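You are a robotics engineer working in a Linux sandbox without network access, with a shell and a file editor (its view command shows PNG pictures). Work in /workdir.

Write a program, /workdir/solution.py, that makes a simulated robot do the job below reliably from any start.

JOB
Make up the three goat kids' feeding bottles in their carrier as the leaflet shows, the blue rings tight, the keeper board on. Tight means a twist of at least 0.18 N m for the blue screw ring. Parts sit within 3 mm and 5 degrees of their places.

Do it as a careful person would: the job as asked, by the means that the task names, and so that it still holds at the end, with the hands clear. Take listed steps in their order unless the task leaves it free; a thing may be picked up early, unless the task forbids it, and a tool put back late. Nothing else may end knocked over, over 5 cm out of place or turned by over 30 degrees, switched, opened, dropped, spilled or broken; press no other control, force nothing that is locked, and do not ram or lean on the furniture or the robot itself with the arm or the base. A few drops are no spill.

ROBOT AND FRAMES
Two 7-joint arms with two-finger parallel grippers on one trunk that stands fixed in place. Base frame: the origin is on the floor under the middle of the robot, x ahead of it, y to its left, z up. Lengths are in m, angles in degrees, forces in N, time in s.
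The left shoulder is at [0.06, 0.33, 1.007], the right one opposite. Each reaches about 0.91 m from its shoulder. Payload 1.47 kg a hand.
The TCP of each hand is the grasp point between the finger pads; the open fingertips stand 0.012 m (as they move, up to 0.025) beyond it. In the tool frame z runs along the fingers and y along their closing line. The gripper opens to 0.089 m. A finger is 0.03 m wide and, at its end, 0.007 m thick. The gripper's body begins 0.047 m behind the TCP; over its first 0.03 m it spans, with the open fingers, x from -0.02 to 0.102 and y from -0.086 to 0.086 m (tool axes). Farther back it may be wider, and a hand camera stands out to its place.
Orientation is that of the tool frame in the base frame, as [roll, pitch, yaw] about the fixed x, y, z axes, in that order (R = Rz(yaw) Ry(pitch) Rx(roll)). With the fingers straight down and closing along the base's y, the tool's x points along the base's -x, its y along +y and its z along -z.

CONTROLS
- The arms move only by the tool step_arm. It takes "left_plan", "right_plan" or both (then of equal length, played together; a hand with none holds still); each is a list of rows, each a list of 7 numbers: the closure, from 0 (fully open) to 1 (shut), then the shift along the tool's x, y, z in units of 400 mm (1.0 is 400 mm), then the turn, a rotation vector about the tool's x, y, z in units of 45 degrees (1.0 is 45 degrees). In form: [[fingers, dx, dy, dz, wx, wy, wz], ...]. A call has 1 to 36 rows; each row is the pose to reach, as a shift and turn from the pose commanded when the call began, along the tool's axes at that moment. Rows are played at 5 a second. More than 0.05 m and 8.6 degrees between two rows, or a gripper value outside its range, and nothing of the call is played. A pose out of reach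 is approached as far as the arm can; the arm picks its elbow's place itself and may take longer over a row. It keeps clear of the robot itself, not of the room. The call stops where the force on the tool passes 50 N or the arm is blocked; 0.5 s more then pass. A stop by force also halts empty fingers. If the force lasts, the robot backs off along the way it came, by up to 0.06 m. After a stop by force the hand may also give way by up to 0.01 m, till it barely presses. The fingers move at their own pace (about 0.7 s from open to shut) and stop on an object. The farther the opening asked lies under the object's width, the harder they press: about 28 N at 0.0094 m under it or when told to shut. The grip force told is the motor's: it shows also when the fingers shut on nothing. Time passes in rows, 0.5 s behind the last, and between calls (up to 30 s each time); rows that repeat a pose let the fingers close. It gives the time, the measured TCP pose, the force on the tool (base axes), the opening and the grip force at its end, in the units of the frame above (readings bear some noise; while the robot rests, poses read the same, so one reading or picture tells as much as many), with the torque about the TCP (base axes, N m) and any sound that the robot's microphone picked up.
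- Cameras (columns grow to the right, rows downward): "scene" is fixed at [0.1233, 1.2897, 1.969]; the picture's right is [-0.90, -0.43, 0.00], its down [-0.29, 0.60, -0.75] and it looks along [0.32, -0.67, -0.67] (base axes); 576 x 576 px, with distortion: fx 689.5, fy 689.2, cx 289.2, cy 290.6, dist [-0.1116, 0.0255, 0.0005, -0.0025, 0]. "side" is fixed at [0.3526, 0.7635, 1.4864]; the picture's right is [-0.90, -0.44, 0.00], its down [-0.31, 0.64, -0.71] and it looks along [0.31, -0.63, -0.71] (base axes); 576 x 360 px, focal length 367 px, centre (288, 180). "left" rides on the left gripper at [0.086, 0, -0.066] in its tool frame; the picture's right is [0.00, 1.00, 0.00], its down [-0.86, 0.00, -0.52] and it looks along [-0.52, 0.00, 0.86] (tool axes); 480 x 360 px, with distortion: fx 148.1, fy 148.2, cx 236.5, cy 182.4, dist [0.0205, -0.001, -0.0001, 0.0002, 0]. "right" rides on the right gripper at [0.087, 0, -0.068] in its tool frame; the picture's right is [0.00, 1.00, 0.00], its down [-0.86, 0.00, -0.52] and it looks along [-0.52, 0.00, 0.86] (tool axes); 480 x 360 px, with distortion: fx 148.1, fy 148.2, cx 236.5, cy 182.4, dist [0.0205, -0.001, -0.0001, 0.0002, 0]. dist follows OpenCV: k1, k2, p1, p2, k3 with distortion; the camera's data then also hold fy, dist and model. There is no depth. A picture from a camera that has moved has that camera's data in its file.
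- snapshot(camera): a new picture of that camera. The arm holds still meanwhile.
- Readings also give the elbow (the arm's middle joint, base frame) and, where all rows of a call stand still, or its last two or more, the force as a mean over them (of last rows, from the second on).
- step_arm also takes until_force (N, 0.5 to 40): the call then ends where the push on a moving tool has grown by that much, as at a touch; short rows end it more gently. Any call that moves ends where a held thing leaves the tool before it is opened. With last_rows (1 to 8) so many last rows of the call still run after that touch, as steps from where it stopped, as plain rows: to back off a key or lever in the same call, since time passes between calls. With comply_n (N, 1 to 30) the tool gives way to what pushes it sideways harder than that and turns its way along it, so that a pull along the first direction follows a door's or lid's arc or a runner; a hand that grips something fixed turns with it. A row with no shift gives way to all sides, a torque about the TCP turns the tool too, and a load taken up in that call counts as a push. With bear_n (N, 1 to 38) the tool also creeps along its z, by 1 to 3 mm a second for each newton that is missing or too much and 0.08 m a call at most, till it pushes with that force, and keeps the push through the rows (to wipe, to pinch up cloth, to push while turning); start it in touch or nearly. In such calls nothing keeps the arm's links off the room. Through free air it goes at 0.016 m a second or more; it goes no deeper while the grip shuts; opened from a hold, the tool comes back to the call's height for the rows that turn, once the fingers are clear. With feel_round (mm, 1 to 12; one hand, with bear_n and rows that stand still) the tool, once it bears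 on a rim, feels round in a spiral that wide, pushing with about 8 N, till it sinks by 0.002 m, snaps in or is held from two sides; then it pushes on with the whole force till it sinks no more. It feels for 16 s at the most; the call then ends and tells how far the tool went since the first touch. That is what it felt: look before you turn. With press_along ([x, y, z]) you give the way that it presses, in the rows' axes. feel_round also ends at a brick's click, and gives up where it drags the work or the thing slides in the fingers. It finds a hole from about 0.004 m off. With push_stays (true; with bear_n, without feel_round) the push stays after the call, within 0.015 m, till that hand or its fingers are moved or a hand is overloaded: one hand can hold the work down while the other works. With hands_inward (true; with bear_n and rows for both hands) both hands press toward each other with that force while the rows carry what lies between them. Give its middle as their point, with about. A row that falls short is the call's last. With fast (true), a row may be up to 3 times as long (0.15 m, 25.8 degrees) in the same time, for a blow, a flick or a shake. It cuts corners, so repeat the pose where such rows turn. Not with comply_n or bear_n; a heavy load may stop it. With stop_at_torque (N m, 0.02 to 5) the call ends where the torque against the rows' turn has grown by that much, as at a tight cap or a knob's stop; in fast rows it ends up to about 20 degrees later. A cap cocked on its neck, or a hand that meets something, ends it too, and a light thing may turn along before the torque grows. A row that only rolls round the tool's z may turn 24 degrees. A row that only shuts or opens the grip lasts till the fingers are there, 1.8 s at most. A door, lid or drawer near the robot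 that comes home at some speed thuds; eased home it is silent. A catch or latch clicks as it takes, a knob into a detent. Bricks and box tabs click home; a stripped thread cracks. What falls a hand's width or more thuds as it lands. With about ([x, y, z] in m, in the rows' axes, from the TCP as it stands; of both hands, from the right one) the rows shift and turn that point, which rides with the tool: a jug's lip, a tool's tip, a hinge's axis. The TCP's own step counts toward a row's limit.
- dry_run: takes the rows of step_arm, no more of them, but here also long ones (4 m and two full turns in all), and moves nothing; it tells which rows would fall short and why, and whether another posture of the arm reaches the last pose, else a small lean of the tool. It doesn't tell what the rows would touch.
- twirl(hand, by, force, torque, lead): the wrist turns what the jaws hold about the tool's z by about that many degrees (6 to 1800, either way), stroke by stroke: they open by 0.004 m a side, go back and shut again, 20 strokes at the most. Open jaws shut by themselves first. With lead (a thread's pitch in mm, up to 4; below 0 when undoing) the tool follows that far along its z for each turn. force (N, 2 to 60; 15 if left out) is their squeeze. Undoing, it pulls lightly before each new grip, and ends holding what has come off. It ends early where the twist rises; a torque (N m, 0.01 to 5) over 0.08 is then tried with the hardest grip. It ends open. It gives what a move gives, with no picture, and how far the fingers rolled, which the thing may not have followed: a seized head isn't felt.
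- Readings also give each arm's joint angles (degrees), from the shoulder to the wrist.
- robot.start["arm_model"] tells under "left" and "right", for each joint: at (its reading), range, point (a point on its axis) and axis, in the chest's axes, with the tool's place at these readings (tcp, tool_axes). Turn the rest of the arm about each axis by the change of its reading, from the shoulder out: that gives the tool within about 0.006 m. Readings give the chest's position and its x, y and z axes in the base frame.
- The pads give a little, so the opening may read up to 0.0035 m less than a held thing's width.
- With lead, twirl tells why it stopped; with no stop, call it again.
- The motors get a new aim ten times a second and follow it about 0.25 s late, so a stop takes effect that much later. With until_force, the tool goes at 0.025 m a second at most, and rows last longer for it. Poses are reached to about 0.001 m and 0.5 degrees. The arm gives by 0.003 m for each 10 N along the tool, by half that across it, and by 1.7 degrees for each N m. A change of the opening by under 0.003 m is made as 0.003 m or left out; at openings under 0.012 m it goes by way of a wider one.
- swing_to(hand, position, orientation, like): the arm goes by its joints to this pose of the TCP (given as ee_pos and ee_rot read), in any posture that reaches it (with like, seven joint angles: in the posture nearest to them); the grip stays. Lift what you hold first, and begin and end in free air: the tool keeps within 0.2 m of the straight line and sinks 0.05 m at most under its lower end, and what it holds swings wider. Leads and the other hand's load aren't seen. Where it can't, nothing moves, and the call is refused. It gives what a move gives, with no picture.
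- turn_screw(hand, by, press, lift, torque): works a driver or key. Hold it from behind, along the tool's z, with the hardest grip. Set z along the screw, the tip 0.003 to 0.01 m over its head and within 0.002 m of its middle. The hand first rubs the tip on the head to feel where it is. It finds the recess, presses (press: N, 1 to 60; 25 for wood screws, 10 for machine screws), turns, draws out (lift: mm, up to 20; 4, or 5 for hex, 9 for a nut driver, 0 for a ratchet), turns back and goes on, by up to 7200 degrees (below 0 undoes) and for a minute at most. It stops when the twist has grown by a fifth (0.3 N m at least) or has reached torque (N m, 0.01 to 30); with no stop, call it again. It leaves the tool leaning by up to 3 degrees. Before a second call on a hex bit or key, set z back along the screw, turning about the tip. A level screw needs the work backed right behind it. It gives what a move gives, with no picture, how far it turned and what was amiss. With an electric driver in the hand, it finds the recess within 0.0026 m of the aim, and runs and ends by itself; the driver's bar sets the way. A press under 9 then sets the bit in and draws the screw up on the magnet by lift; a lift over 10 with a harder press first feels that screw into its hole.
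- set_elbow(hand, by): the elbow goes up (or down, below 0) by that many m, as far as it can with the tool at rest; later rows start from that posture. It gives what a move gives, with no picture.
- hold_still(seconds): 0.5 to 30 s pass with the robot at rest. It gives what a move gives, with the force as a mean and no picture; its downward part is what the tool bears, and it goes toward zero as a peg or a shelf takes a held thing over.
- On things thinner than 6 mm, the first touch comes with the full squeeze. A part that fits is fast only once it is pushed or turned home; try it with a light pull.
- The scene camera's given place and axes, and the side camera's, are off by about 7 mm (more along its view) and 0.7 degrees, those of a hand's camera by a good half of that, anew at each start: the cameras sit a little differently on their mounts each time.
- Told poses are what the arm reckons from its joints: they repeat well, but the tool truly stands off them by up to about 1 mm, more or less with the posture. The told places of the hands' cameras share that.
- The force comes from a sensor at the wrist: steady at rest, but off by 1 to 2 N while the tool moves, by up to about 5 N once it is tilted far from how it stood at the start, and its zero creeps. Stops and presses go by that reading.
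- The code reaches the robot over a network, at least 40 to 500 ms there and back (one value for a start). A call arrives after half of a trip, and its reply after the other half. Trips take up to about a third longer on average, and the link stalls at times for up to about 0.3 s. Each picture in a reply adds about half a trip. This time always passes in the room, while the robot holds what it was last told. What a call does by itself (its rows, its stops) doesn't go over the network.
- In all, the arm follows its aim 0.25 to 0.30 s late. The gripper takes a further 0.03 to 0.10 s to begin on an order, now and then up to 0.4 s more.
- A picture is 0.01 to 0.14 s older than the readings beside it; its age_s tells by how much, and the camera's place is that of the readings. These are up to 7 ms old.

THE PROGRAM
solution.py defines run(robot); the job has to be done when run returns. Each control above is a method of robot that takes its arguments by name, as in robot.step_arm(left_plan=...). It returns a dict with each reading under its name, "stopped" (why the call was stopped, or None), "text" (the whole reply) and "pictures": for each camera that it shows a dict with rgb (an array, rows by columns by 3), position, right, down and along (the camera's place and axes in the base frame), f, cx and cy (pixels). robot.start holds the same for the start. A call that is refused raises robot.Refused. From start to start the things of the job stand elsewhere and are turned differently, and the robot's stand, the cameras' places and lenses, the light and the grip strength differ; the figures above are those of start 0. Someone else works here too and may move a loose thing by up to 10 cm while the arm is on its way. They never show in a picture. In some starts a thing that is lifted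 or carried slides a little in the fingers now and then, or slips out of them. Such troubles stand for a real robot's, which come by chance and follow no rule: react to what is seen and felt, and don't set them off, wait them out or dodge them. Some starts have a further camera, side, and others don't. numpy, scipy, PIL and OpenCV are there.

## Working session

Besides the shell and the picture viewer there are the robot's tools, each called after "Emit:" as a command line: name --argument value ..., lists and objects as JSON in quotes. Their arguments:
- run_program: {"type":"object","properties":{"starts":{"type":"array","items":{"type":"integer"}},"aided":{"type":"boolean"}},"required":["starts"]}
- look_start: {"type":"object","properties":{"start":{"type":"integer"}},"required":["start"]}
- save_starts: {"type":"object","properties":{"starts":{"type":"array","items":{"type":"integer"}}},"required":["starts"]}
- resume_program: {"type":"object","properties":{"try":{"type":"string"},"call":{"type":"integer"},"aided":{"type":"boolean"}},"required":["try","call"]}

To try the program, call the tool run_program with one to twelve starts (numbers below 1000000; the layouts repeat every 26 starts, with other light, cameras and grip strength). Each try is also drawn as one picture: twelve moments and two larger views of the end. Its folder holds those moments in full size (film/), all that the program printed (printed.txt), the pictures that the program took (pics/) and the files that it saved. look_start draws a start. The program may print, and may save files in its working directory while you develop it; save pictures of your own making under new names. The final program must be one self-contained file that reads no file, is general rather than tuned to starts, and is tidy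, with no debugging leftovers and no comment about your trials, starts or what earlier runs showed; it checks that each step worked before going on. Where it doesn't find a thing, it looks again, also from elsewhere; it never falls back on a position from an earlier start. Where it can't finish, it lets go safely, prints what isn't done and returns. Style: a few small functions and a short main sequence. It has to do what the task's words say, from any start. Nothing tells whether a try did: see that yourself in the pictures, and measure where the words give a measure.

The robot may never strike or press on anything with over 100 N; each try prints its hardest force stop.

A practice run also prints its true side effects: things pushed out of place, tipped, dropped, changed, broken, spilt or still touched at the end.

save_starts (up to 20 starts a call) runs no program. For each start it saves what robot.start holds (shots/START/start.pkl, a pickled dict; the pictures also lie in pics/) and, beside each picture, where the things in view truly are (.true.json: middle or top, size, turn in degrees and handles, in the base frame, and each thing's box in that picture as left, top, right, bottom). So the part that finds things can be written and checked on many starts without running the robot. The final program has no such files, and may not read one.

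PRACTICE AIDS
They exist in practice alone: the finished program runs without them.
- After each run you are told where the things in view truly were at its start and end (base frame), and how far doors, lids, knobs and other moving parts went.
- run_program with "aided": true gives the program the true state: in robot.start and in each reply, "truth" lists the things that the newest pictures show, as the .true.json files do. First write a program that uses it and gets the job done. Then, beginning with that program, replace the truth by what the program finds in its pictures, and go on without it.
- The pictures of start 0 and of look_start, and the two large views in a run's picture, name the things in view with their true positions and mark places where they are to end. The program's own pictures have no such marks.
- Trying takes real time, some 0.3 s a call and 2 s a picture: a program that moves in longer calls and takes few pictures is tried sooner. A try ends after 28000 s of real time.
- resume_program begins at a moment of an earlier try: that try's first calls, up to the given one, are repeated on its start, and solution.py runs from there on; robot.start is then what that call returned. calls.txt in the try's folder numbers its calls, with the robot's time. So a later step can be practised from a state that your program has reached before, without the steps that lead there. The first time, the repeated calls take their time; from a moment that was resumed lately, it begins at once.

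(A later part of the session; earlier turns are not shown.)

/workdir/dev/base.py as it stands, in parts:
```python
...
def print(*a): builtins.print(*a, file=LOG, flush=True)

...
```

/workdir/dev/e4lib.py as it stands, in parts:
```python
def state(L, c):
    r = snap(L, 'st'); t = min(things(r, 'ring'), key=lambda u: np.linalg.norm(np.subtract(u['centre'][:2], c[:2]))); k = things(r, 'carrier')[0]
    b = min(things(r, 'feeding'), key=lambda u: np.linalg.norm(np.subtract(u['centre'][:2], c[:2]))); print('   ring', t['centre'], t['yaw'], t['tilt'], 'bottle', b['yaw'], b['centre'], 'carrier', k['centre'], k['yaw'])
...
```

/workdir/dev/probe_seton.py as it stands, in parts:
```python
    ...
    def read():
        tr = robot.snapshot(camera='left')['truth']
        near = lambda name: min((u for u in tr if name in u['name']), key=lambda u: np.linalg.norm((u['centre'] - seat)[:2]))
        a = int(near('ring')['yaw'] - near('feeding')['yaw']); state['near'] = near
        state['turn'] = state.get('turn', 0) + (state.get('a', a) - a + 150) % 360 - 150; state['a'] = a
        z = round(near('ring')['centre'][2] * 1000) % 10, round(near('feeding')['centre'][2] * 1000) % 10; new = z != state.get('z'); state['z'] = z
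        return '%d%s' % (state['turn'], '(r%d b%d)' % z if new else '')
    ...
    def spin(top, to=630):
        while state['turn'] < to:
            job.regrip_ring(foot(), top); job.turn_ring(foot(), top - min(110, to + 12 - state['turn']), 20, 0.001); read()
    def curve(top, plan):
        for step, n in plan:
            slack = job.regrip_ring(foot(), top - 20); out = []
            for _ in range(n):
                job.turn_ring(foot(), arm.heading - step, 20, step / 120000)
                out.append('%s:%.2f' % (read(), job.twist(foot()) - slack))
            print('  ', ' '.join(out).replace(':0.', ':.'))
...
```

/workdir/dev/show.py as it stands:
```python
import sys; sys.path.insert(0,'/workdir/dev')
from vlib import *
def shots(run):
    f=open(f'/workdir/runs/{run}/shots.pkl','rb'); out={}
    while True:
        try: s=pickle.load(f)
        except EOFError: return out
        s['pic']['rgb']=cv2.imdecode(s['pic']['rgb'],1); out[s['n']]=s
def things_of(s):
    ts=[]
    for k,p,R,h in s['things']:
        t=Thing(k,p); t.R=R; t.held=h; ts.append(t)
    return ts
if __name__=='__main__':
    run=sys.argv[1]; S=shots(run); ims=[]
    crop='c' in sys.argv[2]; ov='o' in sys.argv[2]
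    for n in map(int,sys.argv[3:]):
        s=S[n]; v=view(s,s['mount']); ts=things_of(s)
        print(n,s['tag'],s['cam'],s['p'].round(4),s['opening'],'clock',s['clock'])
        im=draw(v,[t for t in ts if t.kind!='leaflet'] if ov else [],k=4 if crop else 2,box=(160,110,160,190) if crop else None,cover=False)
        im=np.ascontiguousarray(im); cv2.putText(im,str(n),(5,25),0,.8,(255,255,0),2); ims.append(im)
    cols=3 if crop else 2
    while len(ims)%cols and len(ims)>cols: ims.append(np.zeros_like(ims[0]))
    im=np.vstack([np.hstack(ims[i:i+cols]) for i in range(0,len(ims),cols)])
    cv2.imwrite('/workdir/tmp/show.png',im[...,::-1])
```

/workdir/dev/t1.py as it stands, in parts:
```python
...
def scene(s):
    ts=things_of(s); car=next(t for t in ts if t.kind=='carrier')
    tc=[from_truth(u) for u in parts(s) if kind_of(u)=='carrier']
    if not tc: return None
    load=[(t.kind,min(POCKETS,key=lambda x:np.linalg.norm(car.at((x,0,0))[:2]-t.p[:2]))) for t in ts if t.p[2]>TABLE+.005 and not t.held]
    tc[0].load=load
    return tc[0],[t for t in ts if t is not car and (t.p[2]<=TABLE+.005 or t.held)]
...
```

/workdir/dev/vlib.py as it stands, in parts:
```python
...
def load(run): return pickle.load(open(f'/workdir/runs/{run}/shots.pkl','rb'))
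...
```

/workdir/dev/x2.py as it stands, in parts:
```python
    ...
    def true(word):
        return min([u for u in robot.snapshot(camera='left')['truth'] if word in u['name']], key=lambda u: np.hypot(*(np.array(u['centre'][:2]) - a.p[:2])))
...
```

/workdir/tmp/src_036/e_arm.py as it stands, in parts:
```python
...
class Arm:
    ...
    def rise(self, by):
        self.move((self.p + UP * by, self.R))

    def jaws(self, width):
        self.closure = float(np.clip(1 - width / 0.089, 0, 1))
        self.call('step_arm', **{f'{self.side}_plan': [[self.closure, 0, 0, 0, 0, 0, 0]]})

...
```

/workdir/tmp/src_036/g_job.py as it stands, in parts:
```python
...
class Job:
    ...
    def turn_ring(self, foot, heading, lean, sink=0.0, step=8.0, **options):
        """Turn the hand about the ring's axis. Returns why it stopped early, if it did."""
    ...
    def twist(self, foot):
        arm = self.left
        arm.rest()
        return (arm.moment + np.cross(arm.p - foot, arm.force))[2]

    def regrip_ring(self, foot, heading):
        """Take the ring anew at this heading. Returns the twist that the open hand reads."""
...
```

Emit:
resume_program --try "036_start200" --call 224 --aided true

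```text
start 200: the program ran to its end; ended at 399 s after 30 calls; force stops 0; side effects: pw teat ring is still touched; picture: runs/042_start200/film.png
truly, at the start (base frame, m): wooden bottle carrier middle [0.718, 0.147, 0.807], turned -103.0 degrees; square feeding bottle middle [0.562, 0.378, 0.799], turned -98.0 degrees; yellow flow valve middle [0.568, -0.041, 0.751], turned -77.0 degrees; red rubber teat middle [0.648, -0.066, 0.764], turned -111.0 degrees; square feeding bottle middle [0.641, 0.533, 0.799], turned -71.0 degrees; yellow flow valve middle [0.58, -0.131, 0.751], turned -93.0 degrees; red rubber teat middle [0.678, -0.133, 0.764], turned -97.0 degrees; square feeding bottle middle [0.713, 0.391, 0.799], turned -75.0 degrees; yellow flow valve middle [0.641, -0.262, 0.751], turned -86.0 degrees; red rubber teat middle [0.725, -0.25, 0.764], turned -89.0 degrees; dark keeper board middle [0.571, 0.168, 0.746], turned -80.0 degrees; blue screw ring middle [0.761, -0.082, 0.751], turned -5.0 degrees; blue screw ring middle [0.84, -0.138, 0.751], turned 8.0 degrees; blue screw ring middle [0.855, -0.214, 0.751], turned -2.0 degrees
truly, at the end (base frame, m): wooden bottle carrier middle [0.718, 0.147, 0.807], turned -103.0 degrees; square feeding bottle middle [0.7, 0.065, 0.814], turned -104.0 degrees; yellow flow valve middle [0.719, 0.147, 0.876], turned -57.0 degrees; red rubber teat middle [0.7, 0.065, 0.899], turned -104.0 degrees; square feeding bottle middle [0.718, 0.147, 0.814], turned -103.0 degrees; yellow flow valve middle [0.7, 0.065, 0.876], turned -66.0 degrees; red rubber teat middle [0.719, 0.147, 0.899], turned -77.0 degrees; square feeding bottle middle [0.737, 0.23, 0.814], turned -103.0 degrees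; yellow flow valve middle [0.737, 0.23, 0.876], turned -49.0 degrees; red rubber teat middle [0.737, 0.229, 0.899], turned -60.0 degrees; dark keeper board middle [0.571, 0.168, 0.746], turned -80.0 degrees; blue screw ring middle [0.7, 0.065, 0.878], turned 11.0 degrees; blue screw ring middle [0.84, -0.138, 0.751], turned 8.0 degrees; blue screw ring middle [0.855, -0.214, 0.751], turned -2.0 degrees; bottle leaflet middle [0.978, 0.191, 0.873], turned -104.0 degrees
0(r6 b4) 95 [('feeding', [0.699, 0.065, 0.814], 0), ('teat', [0.7, 0.065, 0.899], 0), ('ring', [0.7, 0.065, 0.876], 0)]
27 28(r7 b6) 28(r8 b6) 23(r7 b6) 17 13(r8 b6) 10(r7 b6) 6(r7 b5) 1(r8 b6) -3(r8 b4) -7 -11 -15 -20
```

```bash
cd /workdir; cat > tmp/v.txt <<'E'
job.turn_ring(seat, arm.heading - 30, arm.lean, 0.001); out = [read()]; print(out, arm.force)
    spin(top); curve(top, ((6, 10), (3, 12), (3, 12)))
    job.regrip_ring(foot(), top); job.turn_ring(foot(), top - 30, 20, .0003); print('stroke', read())
    while state['turn'] > 75:
        job.regrip_ring(foot(), top - 110); job.turn_ring(foot(), top - 110 + min(110, state['turn'] - 60), 20, -0.001); read()
    job.regrip_ring(foot(), top - 90); arm.rise(.003); out = [read()]
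    for _ in range(14):
        job.turn_ring(seat, arm.heading + 6, arm.lean); out.append(read())
    print(' '.join(out))
E
dev/mkv
```

```text
(no output)
```

Emit:
resume_program --try "036_start205" --call 222 --aided true

```text
start 205: the program ran to its end; ended at 719 s after 283 calls; force stops 0; side effects: pw teat ring is still touched; picture: runs/043_start205/film.png
truly, at the start (base frame, m): wooden bottle carrier middle [0.707, 0.144, 0.807], turned -80.0 degrees; square feeding bottle middle [0.559, 0.391, 0.799], turned -101.0 degrees; yellow flow valve middle [0.57, 0.004, 0.751], turned -77.0 degrees; red rubber teat middle [0.685, -0.071, 0.764], turned -97.0 degrees; square feeding bottle middle [0.57, 0.523, 0.799], turned -60.0 degrees; yellow flow valve middle [0.547, -0.113, 0.751], turned -123.0 degrees; red rubber teat middle [0.692, -0.138, 0.764], turned -89.0 degrees; square feeding bottle middle [0.694, 0.409, 0.799], turned -83.0 degrees; yellow flow valve middle [0.618, -0.112, 0.751], turned -67.0 degrees; red rubber teat middle [0.677, -0.251, 0.764], turned -96.0 degrees; dark keeper board middle [0.557, 0.188, 0.746], turned -93.0 degrees; blue screw ring middle [0.769, -0.088, 0.751], turned -4.0 degrees; blue screw ring middle [0.858, -0.164, 0.751], turned -14.0 degrees; blue screw ring middle [0.777, -0.161, 0.751], turned 26.0 degrees
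truly, at the end (base frame, m): wooden bottle carrier middle [0.707, 0.144, 0.807], turned -81.0 degrees; square feeding bottle middle [0.692, 0.228, 0.814], turned -80.0 degrees; yellow flow valve middle [0.692, 0.228, 0.876], turned -51.0 degrees; red rubber teat middle [0.721, 0.062, 0.899], turned -82.0 degrees; square feeding bottle middle [0.721, 0.062, 0.814], turned -79.0 degrees; yellow flow valve middle [0.72, 0.062, 0.876], turned -102.0 degrees; red rubber teat middle [0.706, 0.143, 0.899], turned -67.0 degrees; square feeding bottle middle [0.707, 0.144, 0.814], turned -81.0 degrees; yellow flow valve middle [0.706, 0.144, 0.876], turned -45.0 degrees; red rubber teat middle [0.692, 0.229, 0.899], turned -53.0 degrees; dark keeper board middle [0.557, 0.188, 0.746], turned -93.0 degrees; blue screw ring middle [0.721, 0.062, 0.878], turned 0.0 degrees; blue screw ring middle [0.858, -0.164, 0.751], turned -14.0 degrees; blue screw ring middle [0.777, -0.161, 0.751], turned 26.0 degrees; bottle leaflet middle [0.921, 0.289, 0.873], turned -100.0 degrees
0(r6 b4) 55 [('feeding', [0.721, 0.062, 0.814], 0), ('teat', [0.721, 0.063, 0.899], 0), ('ring', [0.721, 0.062, 0.876], 0)]
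['28'] [-0.1 -0.1  2.9]
   647:.01 652:.00 659(r0 b4):.01 664:-0.01 671:.00 678:.01 682:.01 688:-0.01 695:-0.02 700:-0.01
   701:.05 704:.10 707:.19 708:.23 709:.21 709:.16 709:.21 710:.23 710:.27 711:.26 711:.24 711:.17
   711:.22 712:.18 711:.20 712:.23 712:.27 711:.23 712:.15 712:.19 712:.29 712:.31 712:.26 713:.22
stroke 714
60(r8 b7) 56(r8 b6) 49(r8 b7) 43(r8 b6) 38(r9 b7) 32(r8 b7) 24 18(r8 b6) 12(r9 b7) 6(r8 b6) 1 -8(r8 b4) -14 -20(r9 b4) -24(r8 b4)
```

```bash
cd /workdir; cat > tmp/v.txt <<'E'
job.turn_ring(seat, arm.heading - 30, arm.lean, 0.001); read()
    spin(top, 670); out = [read()]
    for k in range(12):
        slack = job.regrip_ring(foot(), top - 20 - 4 * (k % 4)); job.turn_ring(foot(), arm.heading - 24, 20, .0002)
        rel = lambda n: state['near'](n)['yaw'] - state['near']('feeding')['yaw']
        out.append('%s:%.2f t%d' % (read(), job.twist(foot()) - slack, rel('teat')))
    print(' | '.join(out), state['near']('carrier')['yaw'], state['near']('teat'))
    curve(top - 40, ((-3, 12), (-4, 8), (4, 12), (4, 8)))
E
dev/mkv
```

```text
(no output)
```

Emit:
resume_program --try "036_start205" --call 222 --aided true

```text
start 205: the program crashed; ended at 615 s after 167 calls; force stops 0; side effects: pw teat ring is still touched; picture: runs/044_start205/film.png
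truly, at the start (base frame, m): wooden bottle carrier middle [0.707, 0.144, 0.807], turned -80.0 degrees; square feeding bottle middle [0.559, 0.391, 0.799], turned -101.0 degrees; yellow flow valve middle [0.57, 0.004, 0.751], turned -77.0 degrees; red rubber teat middle [0.685, -0.071, 0.764], turned -97.0 degrees; square feeding bottle middle [0.57, 0.523, 0.799], turned -60.0 degrees; yellow flow valve middle [0.547, -0.113, 0.751], turned -123.0 degrees; red rubber teat middle [0.692, -0.138, 0.764], turned -89.0 degrees; square feeding bottle middle [0.694, 0.409, 0.799], turned -83.0 degrees; yellow flow valve middle [0.618, -0.112, 0.751], turned -67.0 degrees; red rubber teat middle [0.677, -0.251, 0.764], turned -96.0 degrees; dark keeper board middle [0.557, 0.188, 0.746], turned -93.0 degrees; blue screw ring middle [0.769, -0.088, 0.751], turned -4.0 degrees; blue screw ring middle [0.858, -0.164, 0.751], turned -14.0 degrees; blue screw ring middle [0.777, -0.161, 0.751], turned 26.0 degrees
truly, at the end (base frame, m): wooden bottle carrier middle [0.692, 0.149, 0.808], turned -87.0 degrees; square feeding bottle middle [0.687, 0.233, 0.815], turned -87.0 degrees; yellow flow valve middle [0.686, 0.233, 0.877], turned -59.0 degrees; red rubber teat middle [0.686, 0.062, 0.9], turned -97.0 degrees; square feeding bottle middle [0.694, 0.064, 0.816], turned -87.0 degrees; red rubber teat middle [0.69, 0.148, 0.9], turned -73.0 degrees; square feeding bottle middle [0.692, 0.149, 0.815], turned -87.0 degrees; yellow flow valve middle [0.69, 0.148, 0.877], turned -51.0 degrees; red rubber teat middle [0.686, 0.234, 0.9], turned -61.0 degrees; dark keeper board middle [0.557, 0.188, 0.746], turned -93.0 degrees; blue screw ring middle [0.689, 0.063,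 0.871], turned -46.0 degrees; blue screw ring middle [0.858, -0.164, 0.751], turned -14.0 degrees; blue screw ring middle [0.777, -0.161, 0.751], turned 26.0 degrees; bottle leaflet middle [0.921, 0.289, 0.873], turned -100.0 degrees
0(r6 b4) 55 [('feeding', [0.721, 0.062, 0.814], 0), ('teat', [0.721, 0.063, 0.899], 0), ('ring', [0.721, 0.062, 0.876], 0)]
Traceback (most recent call last):
  File "solution.py", line 1116, in run
    slack = job.regrip_ring(foot(), top - 20 - 4 * (k % 4)); job.turn_ring(foot(), arm.heading - 24, 20, .0002)
  File "solution.py", line 993, in regrip_ring
    raise Trouble('a ring is not on its bottle')
<run_path>.Trouble: a ring is not on its bottle
```

```bash
cd /workdir; cat > tmp/v.txt <<'E'
job.turn_ring(seat, arm.heading - 30, arm.lean, 0.001); read()
    spin(top, 670); print(read())
    for k in range(10):
        slack = job.regrip_ring(foot(), top - 20 - 4 * (k % 4)); stop = job.turn_ring(foot(), arm.heading - 24, 20, .0002)
        rel = lambda n: state['near'](n)['yaw'] - state['near']('feeding')['yaw']
        print('%s:%.2f t%d' % (read(), job.twist(foot()) - slack, rel('teat')), state['near']('ring')['centre'][:2], arm.force, end=' | ')
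        arm.jaws(.055); read(); seat[:2] = state['near']('ring')['centre'][:2]
    print(state['near']('carrier')['yaw'])
    curve(top - 40, ((-3, 12), (-4, 6), (4, 12)))
E
dev/mkv
```

```text
(no output)
```

Emit:
resume_program --try "036_start205" --call 222 --aided true

```text
start 205: the program ran to its end; ended at 710 s after 282 calls; force stops 0; side effects: pw teat ring is still touched; picture: runs/045_start205/film.png
truly, at the start (base frame, m): wooden bottle carrier middle [0.707, 0.144, 0.807], turned -80.0 degrees; square feeding bottle middle [0.559, 0.391, 0.799], turned -101.0 degrees; yellow flow valve middle [0.57, 0.004, 0.751], turned -77.0 degrees; red rubber teat middle [0.685, -0.071, 0.764], turned -97.0 degrees; square feeding bottle middle [0.57, 0.523, 0.799], turned -60.0 degrees; yellow flow valve middle [0.547, -0.113, 0.751], turned -123.0 degrees; red rubber teat middle [0.692, -0.138, 0.764], turned -89.0 degrees; square feeding bottle middle [0.694, 0.409, 0.799], turned -83.0 degrees; yellow flow valve middle [0.618, -0.112, 0.751], turned -67.0 degrees; red rubber teat middle [0.677, -0.251, 0.764], turned -96.0 degrees; dark keeper board middle [0.557, 0.188, 0.746], turned -93.0 degrees; blue screw ring middle [0.769, -0.088, 0.751], turned -4.0 degrees; blue screw ring middle [0.858, -0.164, 0.751], turned -14.0 degrees; blue screw ring middle [0.777, -0.161, 0.751], turned 26.0 degrees
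truly, at the end (base frame, m): wooden bottle carrier middle [0.706, 0.144, 0.807], turned -81.0 degrees; square feeding bottle middle [0.692, 0.227, 0.814], turned -81.0 degrees; red rubber teat middle [0.719, 0.06, 0.899], turned -86.0 degrees; square feeding bottle middle [0.719, 0.061, 0.814], turned -84.0 degrees; red rubber teat middle [0.705, 0.143, 0.899], turned -67.0 degrees; square feeding bottle middle [0.706, 0.144, 0.814], turned -81.0 degrees; yellow flow valve middle [0.706, 0.144, 0.876], turned -46.0 degrees; red rubber teat middle [0.692, 0.229, 0.899], turned -53.0 degrees; dark keeper board middle [0.557, 0.188, 0.746], turned -93.0 degrees; blue screw ring middle [0.719, 0.061, 0.87], turned -19.0 degrees; blue screw ring middle [0.858, -0.164, 0.751], turned -14.0 degrees; blue screw ring middle [0.777, -0.161, 0.751], turned 26.0 degrees; bottle leaflet middle [0.921, 0.289, 0.873], turned -100.0 degrees
0(r6 b4) 55 [('feeding', [0.721, 0.062, 0.814], 0), ('teat', [0.721, 0.063, 0.899], 0), ('ring', [0.721, 0.062, 0.876], 0)]
682(r1 b5)
704(r0 b4):0.07 t-3 [0.721, 0.061] [ 0.2 -0.8 -0.1] | 710:0.04 t-3 [0.72, 0.061] [2.  0.  2.6] | 713:0.31 t-4 [0.721, 0.061] [-0.2 -0.2  0. ] | 713:0.21 t-4 [0.72, 0.061] [ 0.5 -0.3  0.1] | 713:0.13 t-4 [0.72, 0.061] [ 1.4 -0.8  0.4] | 714:0.25 t-5 [0.72, 0.061] [ 1.2 -1.   0.2] | 714:0.24 t-5 [0.72, 0.061] [ 0.3 -0.3  0.3] | 714:0.25 t-4 [0.719, 0.061] [ 0.5 -0.9  0.2] | 714:0.11 t-4 [0.719, 0.061] [ 0.6 -1.   0.1] | 714:0.19 t-5 [0.719, 0.061] [ 1.  -0.4  0.4] | -81.0
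   714:-0.02 714:-0.18 713:-0.24 713:-0.21 713:-0.16 712:-0.12 712:-0.17 711:-0.22 711:-0.15 710:-0.23 710:-0.11 709:-0.18
   709:-0.11 707:-0.11 703:-0.03 699:-0.02 695:-0.01 691:.00
   692:.04 694:.03 698:.03 702:.02 704:.09 705:.11 706:.16 708:.23 708:.20 709:.18 709:.24 709:.25
```

```bash
cd /workdir; cat > tmp/v.txt <<'E'
arm.jaws(.051); print(read())
    spin(top, 665); print(read())
    curve(top, ((4, 12), (3, 10)))
    arm.jaws(.055); read(); seat[:2] = state['near']('ring')['centre'][:2]
    curve(top - 40, ((-4, 12),))
E
dev/mkv
```

```text
(no output)
```

Emit:
resume_program --try "036_start200" --call 224 --aided true

```text
start 200: the program ran to its end; ended at 565 s after 187 calls; force stops 0; side effects: pw teat ring is still touched; picture: runs/046_start200/film.png
truly, at the start (base frame, m): wooden bottle carrier middle [0.718, 0.147, 0.807], turned -103.0 degrees; square feeding bottle middle [0.562, 0.378, 0.799], turned -98.0 degrees; yellow flow valve middle [0.568, -0.041, 0.751], turned -77.0 degrees; red rubber teat middle [0.648, -0.066, 0.764], turned -111.0 degrees; square feeding bottle middle [0.641, 0.533, 0.799], turned -71.0 degrees; yellow flow valve middle [0.58, -0.131, 0.751], turned -93.0 degrees; red rubber teat middle [0.678, -0.133, 0.764], turned -97.0 degrees; square feeding bottle middle [0.713, 0.391, 0.799], turned -75.0 degrees; yellow flow valve middle [0.641, -0.262, 0.751], turned -86.0 degrees; red rubber teat middle [0.725, -0.25, 0.764], turned -89.0 degrees; dark keeper board middle [0.571, 0.168, 0.746], turned -80.0 degrees; blue screw ring middle [0.761, -0.082, 0.751], turned -5.0 degrees; blue screw ring middle [0.84, -0.138, 0.751], turned 8.0 degrees; blue screw ring middle [0.855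, -0.214, 0.751], turned -2.0 degrees
truly, at the end (base frame, m): wooden bottle carrier middle [0.719, 0.147, 0.807], turned -103.0 degrees; square feeding bottle middle [0.7, 0.066, 0.815], turned -101.0 degrees; yellow flow valve middle [0.719, 0.147, 0.876], turned -57.0 degrees; red rubber teat middle [0.7, 0.065, 0.9], turned -105.0 degrees; square feeding bottle middle [0.719, 0.147, 0.814], turned -103.0 degrees; red rubber teat middle [0.719, 0.147, 0.899], turned -77.0 degrees; square feeding bottle middle [0.738, 0.23, 0.814], turned -103.0 degrees; yellow flow valve middle [0.738, 0.23, 0.876], turned -49.0 degrees; red rubber teat middle [0.738, 0.229, 0.899], turned -60.0 degrees; dark keeper board middle [0.571, 0.168, 0.746], turned -80.0 degrees; blue screw ring middle [0.7, 0.066, 0.871], turned 0.0 degrees; blue screw ring middle [0.84, -0.138, 0.751], turned 8.0 degrees; blue screw ring middle [0.855, -0.214, 0.751], turned -2.0 degrees; bottle leaflet middle [0.978, 0.191, 0.873], turned -104.0 degrees
0(r6 b4) 95 [('feeding', [0.699, 0.065, 0.814], 0), ('teat', [0.7, 0.065, 0.899], 0), ('ring', [0.7, 0.065, 0.876], 0)]
0
677
   681:.01 685:-0.00 689:-0.01 693:.02 697:-0.02 701:-0.00 704:.09 706:.19 708:.24 708:.29 709:.25 710:.16
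   710:.25 710:.30 711:.34 712:.35 713:.38 714:.34 714:.03 717:.02 718:.06 719:.17
   719:.01 720:-0.33 718:-0.18 719:-0.28 718:-0.32 718:-0.30 718:-0.16 717:-0.18 717:-0.28 716:-0.36 716:-0.21 715:.01
```

```bash
cd /workdir && cat src/*.py > solution.py; cat > dev/t30.py <<'E'
import sys,re; sys.path.insert(0,'/workdir/dev')
from show import *
import collections
out=pickle.load(open('/workdir/tmp/turns.pkl','rb')); cache={}; groups=collections.defaultdict(list)
for run,aim,turn,rel,rounds,n,z,tw in out:
    S=cache.setdefault(run,None) or shots(run); cache={run:S}
    s=S[aim]; held=[t for t in s['things'] if t[3]][0]; spot=held[1]+.045*s['R'][:,0]
    near=lambda sh,k,c:min((u for u in sh['truth'] if k in u['name']),key=lambda u:np.linalg.norm((np.array(u['centre'])-c)[:2]),default=None)
    b=near(s,'feeding',spot); c=np.array(b['centre']); row=[]
    after=next((S[k] for k in range(aim+1,max(S)+1) if all((u:=near(S[k],w,c)) and np.linalg.norm((u['centre']-c)[:2])<.01 for w in ('rubber','valve','feeding'))),None)
    for sh in (s,after):
        if sh is None: row.append(None); continue
        b=near(sh,'feeding',c); t,v=near(sh,'rubber',c),near(sh,'valve',c)
        f=lambda u:u and (*np.round((np.array(u['centre'])-b['centre'])*1000).astype(int).tolist(),int(u['yaw']-b['yaw']))
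        row.append((f(t),f(v)))
    g='far' if turn>=20 else 'mid' if turn>-7 else 'usual'
    groups[g].append((run[4:],turn,row))
for g in ('far','mid'):
    for r in groups[g][:9]: print(g,*r)
for g,rs in groups.items():
    ok=[r[2] for r in rs if r[2][1] and all(r[2][0])]
    print(g,len(rs),'teat z',collections.Counter(r[0][0][2] for r in ok),'->',collections.Counter(r[1][0][2] for r in ok),'valve z',collections.Counter(r[0][1][2] for r in ok),'->',collections.Counter(r[1][1][2] for r in ok))
    print('   teat dragged',np.percentile([r[1][0][3]-r[0][0][3] for r in ok],[5,25,50,75,95]),'valve',np.percentile([r[1][1][3]-r[0][1][3] for r in ok],[5,25,50,75,95]))
E
python3 dev/t30.py; grep -h "TEXT" runs/0{16,19,26,28,33}_*/log.txt | sed -E 's/^ *[0-9.]+ +TEXT [0-9]+ //; s/[0-9.]+/N/g' | sort | uniq -c | sort -rn | head -12 | cut -c1-150; python3 - <<'E'
import json,glob
for u in json.load(open(glob.glob('/workdir/shots/0/pics/*scene.true.json')[0] if glob.glob('/workdir/shots/0/pics/*scene.true.json') else glob.glob('/workdir/shots/*/pics/*scene.true.json')[0])):
    print({k:v for k,v in u.items() if k!='box'}) if isinstance(u,dict) and any(w in u['name'] for w in ('ring','valve','teat','feeding')) and not globals().get(u['name']) else None
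    if isinstance(u,dict): globals()[u['name']]=1
E
```

```text
far start3 29 [((-1, -1, 85, 34), (0, 0, 62, 31)), ((0, 0, 85, 20), (0, 0, 62, 24))]
far start6 21 [((0, 2, 85, 2), (0, 1, 62, 18)), ((0, 1, 85, -1), (-1, 0, 62, 16))]
far start37 29 [((0, 0, 85, 40), (0, -1, 62, 42)), ((0, -1, 85, 20), (0, 0, 62, 35))]
far start40 28 [((0, 1, 85, 33), (0, 0, 62, 8)), ((0, 0, 85, 27), (0, 1, 62, 8))]
far start54 34 [((1, 1, 85, 46), (0, 1, 62, 6)), ((0, 0, 85, 46), (1, 0, 62, 9))]
far start115 27 [((0, 0, 85, -5), (0, 0, 62, 34)), ((0, 0, 85, -21), (0, 0, 62, 33))]
far start117 26 [((0, 0, 85, 10), (0, 0, 62, 39)), ((0, 0, 85, 0), (0, 0, 62, 35))]
mid start12 5 [((-1, -2, 85, 9), (-1, -1, 62, 13)), ((-1, 0, 85, 8), (-1, 0, 62, 12))]
mid start16 0 [((1, 0, 85, 34), (0, 0, 62, 19)), ((1, 0, 85, 29), (0, 0, 62, 14))]
mid start24 11 [((0, 0, 85, 30), (-1, 0, 62, 32)), ((0, 0, 85, 29), (0, 0, 62, 32))]
mid start7 2 [((0, -1, 85, 27), (1, 0, 62, 33)), ((0, 0, 85, 14), (0, 0, 62, 25))]
mid start7 -4 [((0, 0, 85, 64), (0, 0, 62, 36)), ((0, 0, 85, 62), (0, -1, 62, 34))]
mid start10 3 [((-1, -1, 85, -6), (-1, 0, 62, 12)), ((0, -1, 85, -1), (0, -1, 62, 11))]
mid start19 3 [((0, 0, 85, 41), (0, 0, 62, 58)), ((-1, 0, 85, 39), (-1, 0, 62, 57))]
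mid start19 1 [((0, 1, 85, 15), (0, 1, 62, 41)), ((1, 1, 85, 17), (1, 0, 62, 43))]
mid start2 -3 [((-1, -1, 85, -17), (0, -1, 62, 23)), ((0, 0, 85, -19), (0, 0, 62, 21))]
usual 109 teat z Counter({85: 109}) -> Counter({85: 109}) valve z Counter({62: 109}) -> Counter({62: 109})
   teat dragged [-6.  -3.  -1.   0.   3.6] valve [-7. -3. -1.  1.  3.]
mid 24 teat z Counter({85: 24}) -> Counter({85: 24}) valve z Counter({62: 24}) -> Counter({62: 24})
   teat dragged [-6.7  -2.25 -1.    1.    5.  ] valve [-7.55 -3.   -1.    0.    5.4 ]
far 7 teat z Counter({85: 7}) -> Counter({85: 7}) valve z Counter({62: 7}) -> Counter({62: 7})
   teat dragged [-18.8 -15.  -10.   -4.5  -0.9] valve [-7.  -5.5 -2.  -0.5  2.1]
      8 fit_part/put_on/aim stopped in row N (left hand): the held thing left the tool; the commanded pose is now the 
      8 fit_part/put_on/aim heard: thud
      2 fit_part/put_on/aim stopped in row N (left hand): the held thing left the tool; the commanded pose is now the
      2 fit_part/fetch/try_to_take stopped in row N (left hand): the held thing left the tool; the commanded pose is now the 
      1 empty_hands/set_down stopped in row N (left hand): the force on the tool passed its limit at N N (the readings
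```

```bash
cd /workdir; ls; ls dev tmp | head -120
```

```text
__pycache__
dev
pics
runs
shots
solution.py
src
start0
tmp
dev:
acc.py
base.py
brief
drops.py
drops2.py
drops3.py
e1.py
e2.py
e3.py
e3lib.py
e4.py
e4lib.py
e5.py
e6.py
falls
harness.py
lg
mk
mkv
mont.py
moves.py
probe_bare.py
probe_curve.py
probe_seton.py
probe_twist.py
probe_undo.py
prof.py
seq.py
shape.py
sheet.py
show.py
t1.py
t10.py
t11.py
t12.py
t13.py
t14.py
t15.py
t16.py
t17.py
t18.py
t19.py
t2.py
t20.py
t21.py
t22.py
t23.py
t24.py
t25.py
t26.py
t27.py
t28.py
t29.py
t3.py
t30.py
t4.py
t5.py
t6.py
t7.py
t8.py
t9.py
vlib.py
x1.py
x2.py
x3.py
x4.py
x5.py
x6.py
x7.py
x8.py
x9.py

tmp:
a.png
b.png
hues.pkl
layouts.pkl
m0.png
m1.png
m2.png
mounts.pkl
o1.txt
o2.txt
q.py
s1.png
show.png
show_teat.png
show_valve.png
src_016
src_019
src_028
src_033
src_035
src_036
stats.py
t7_after.txt
t7_before.txt
t7_new.txt
t7_old.txt
turns.pkl
v.txt
```

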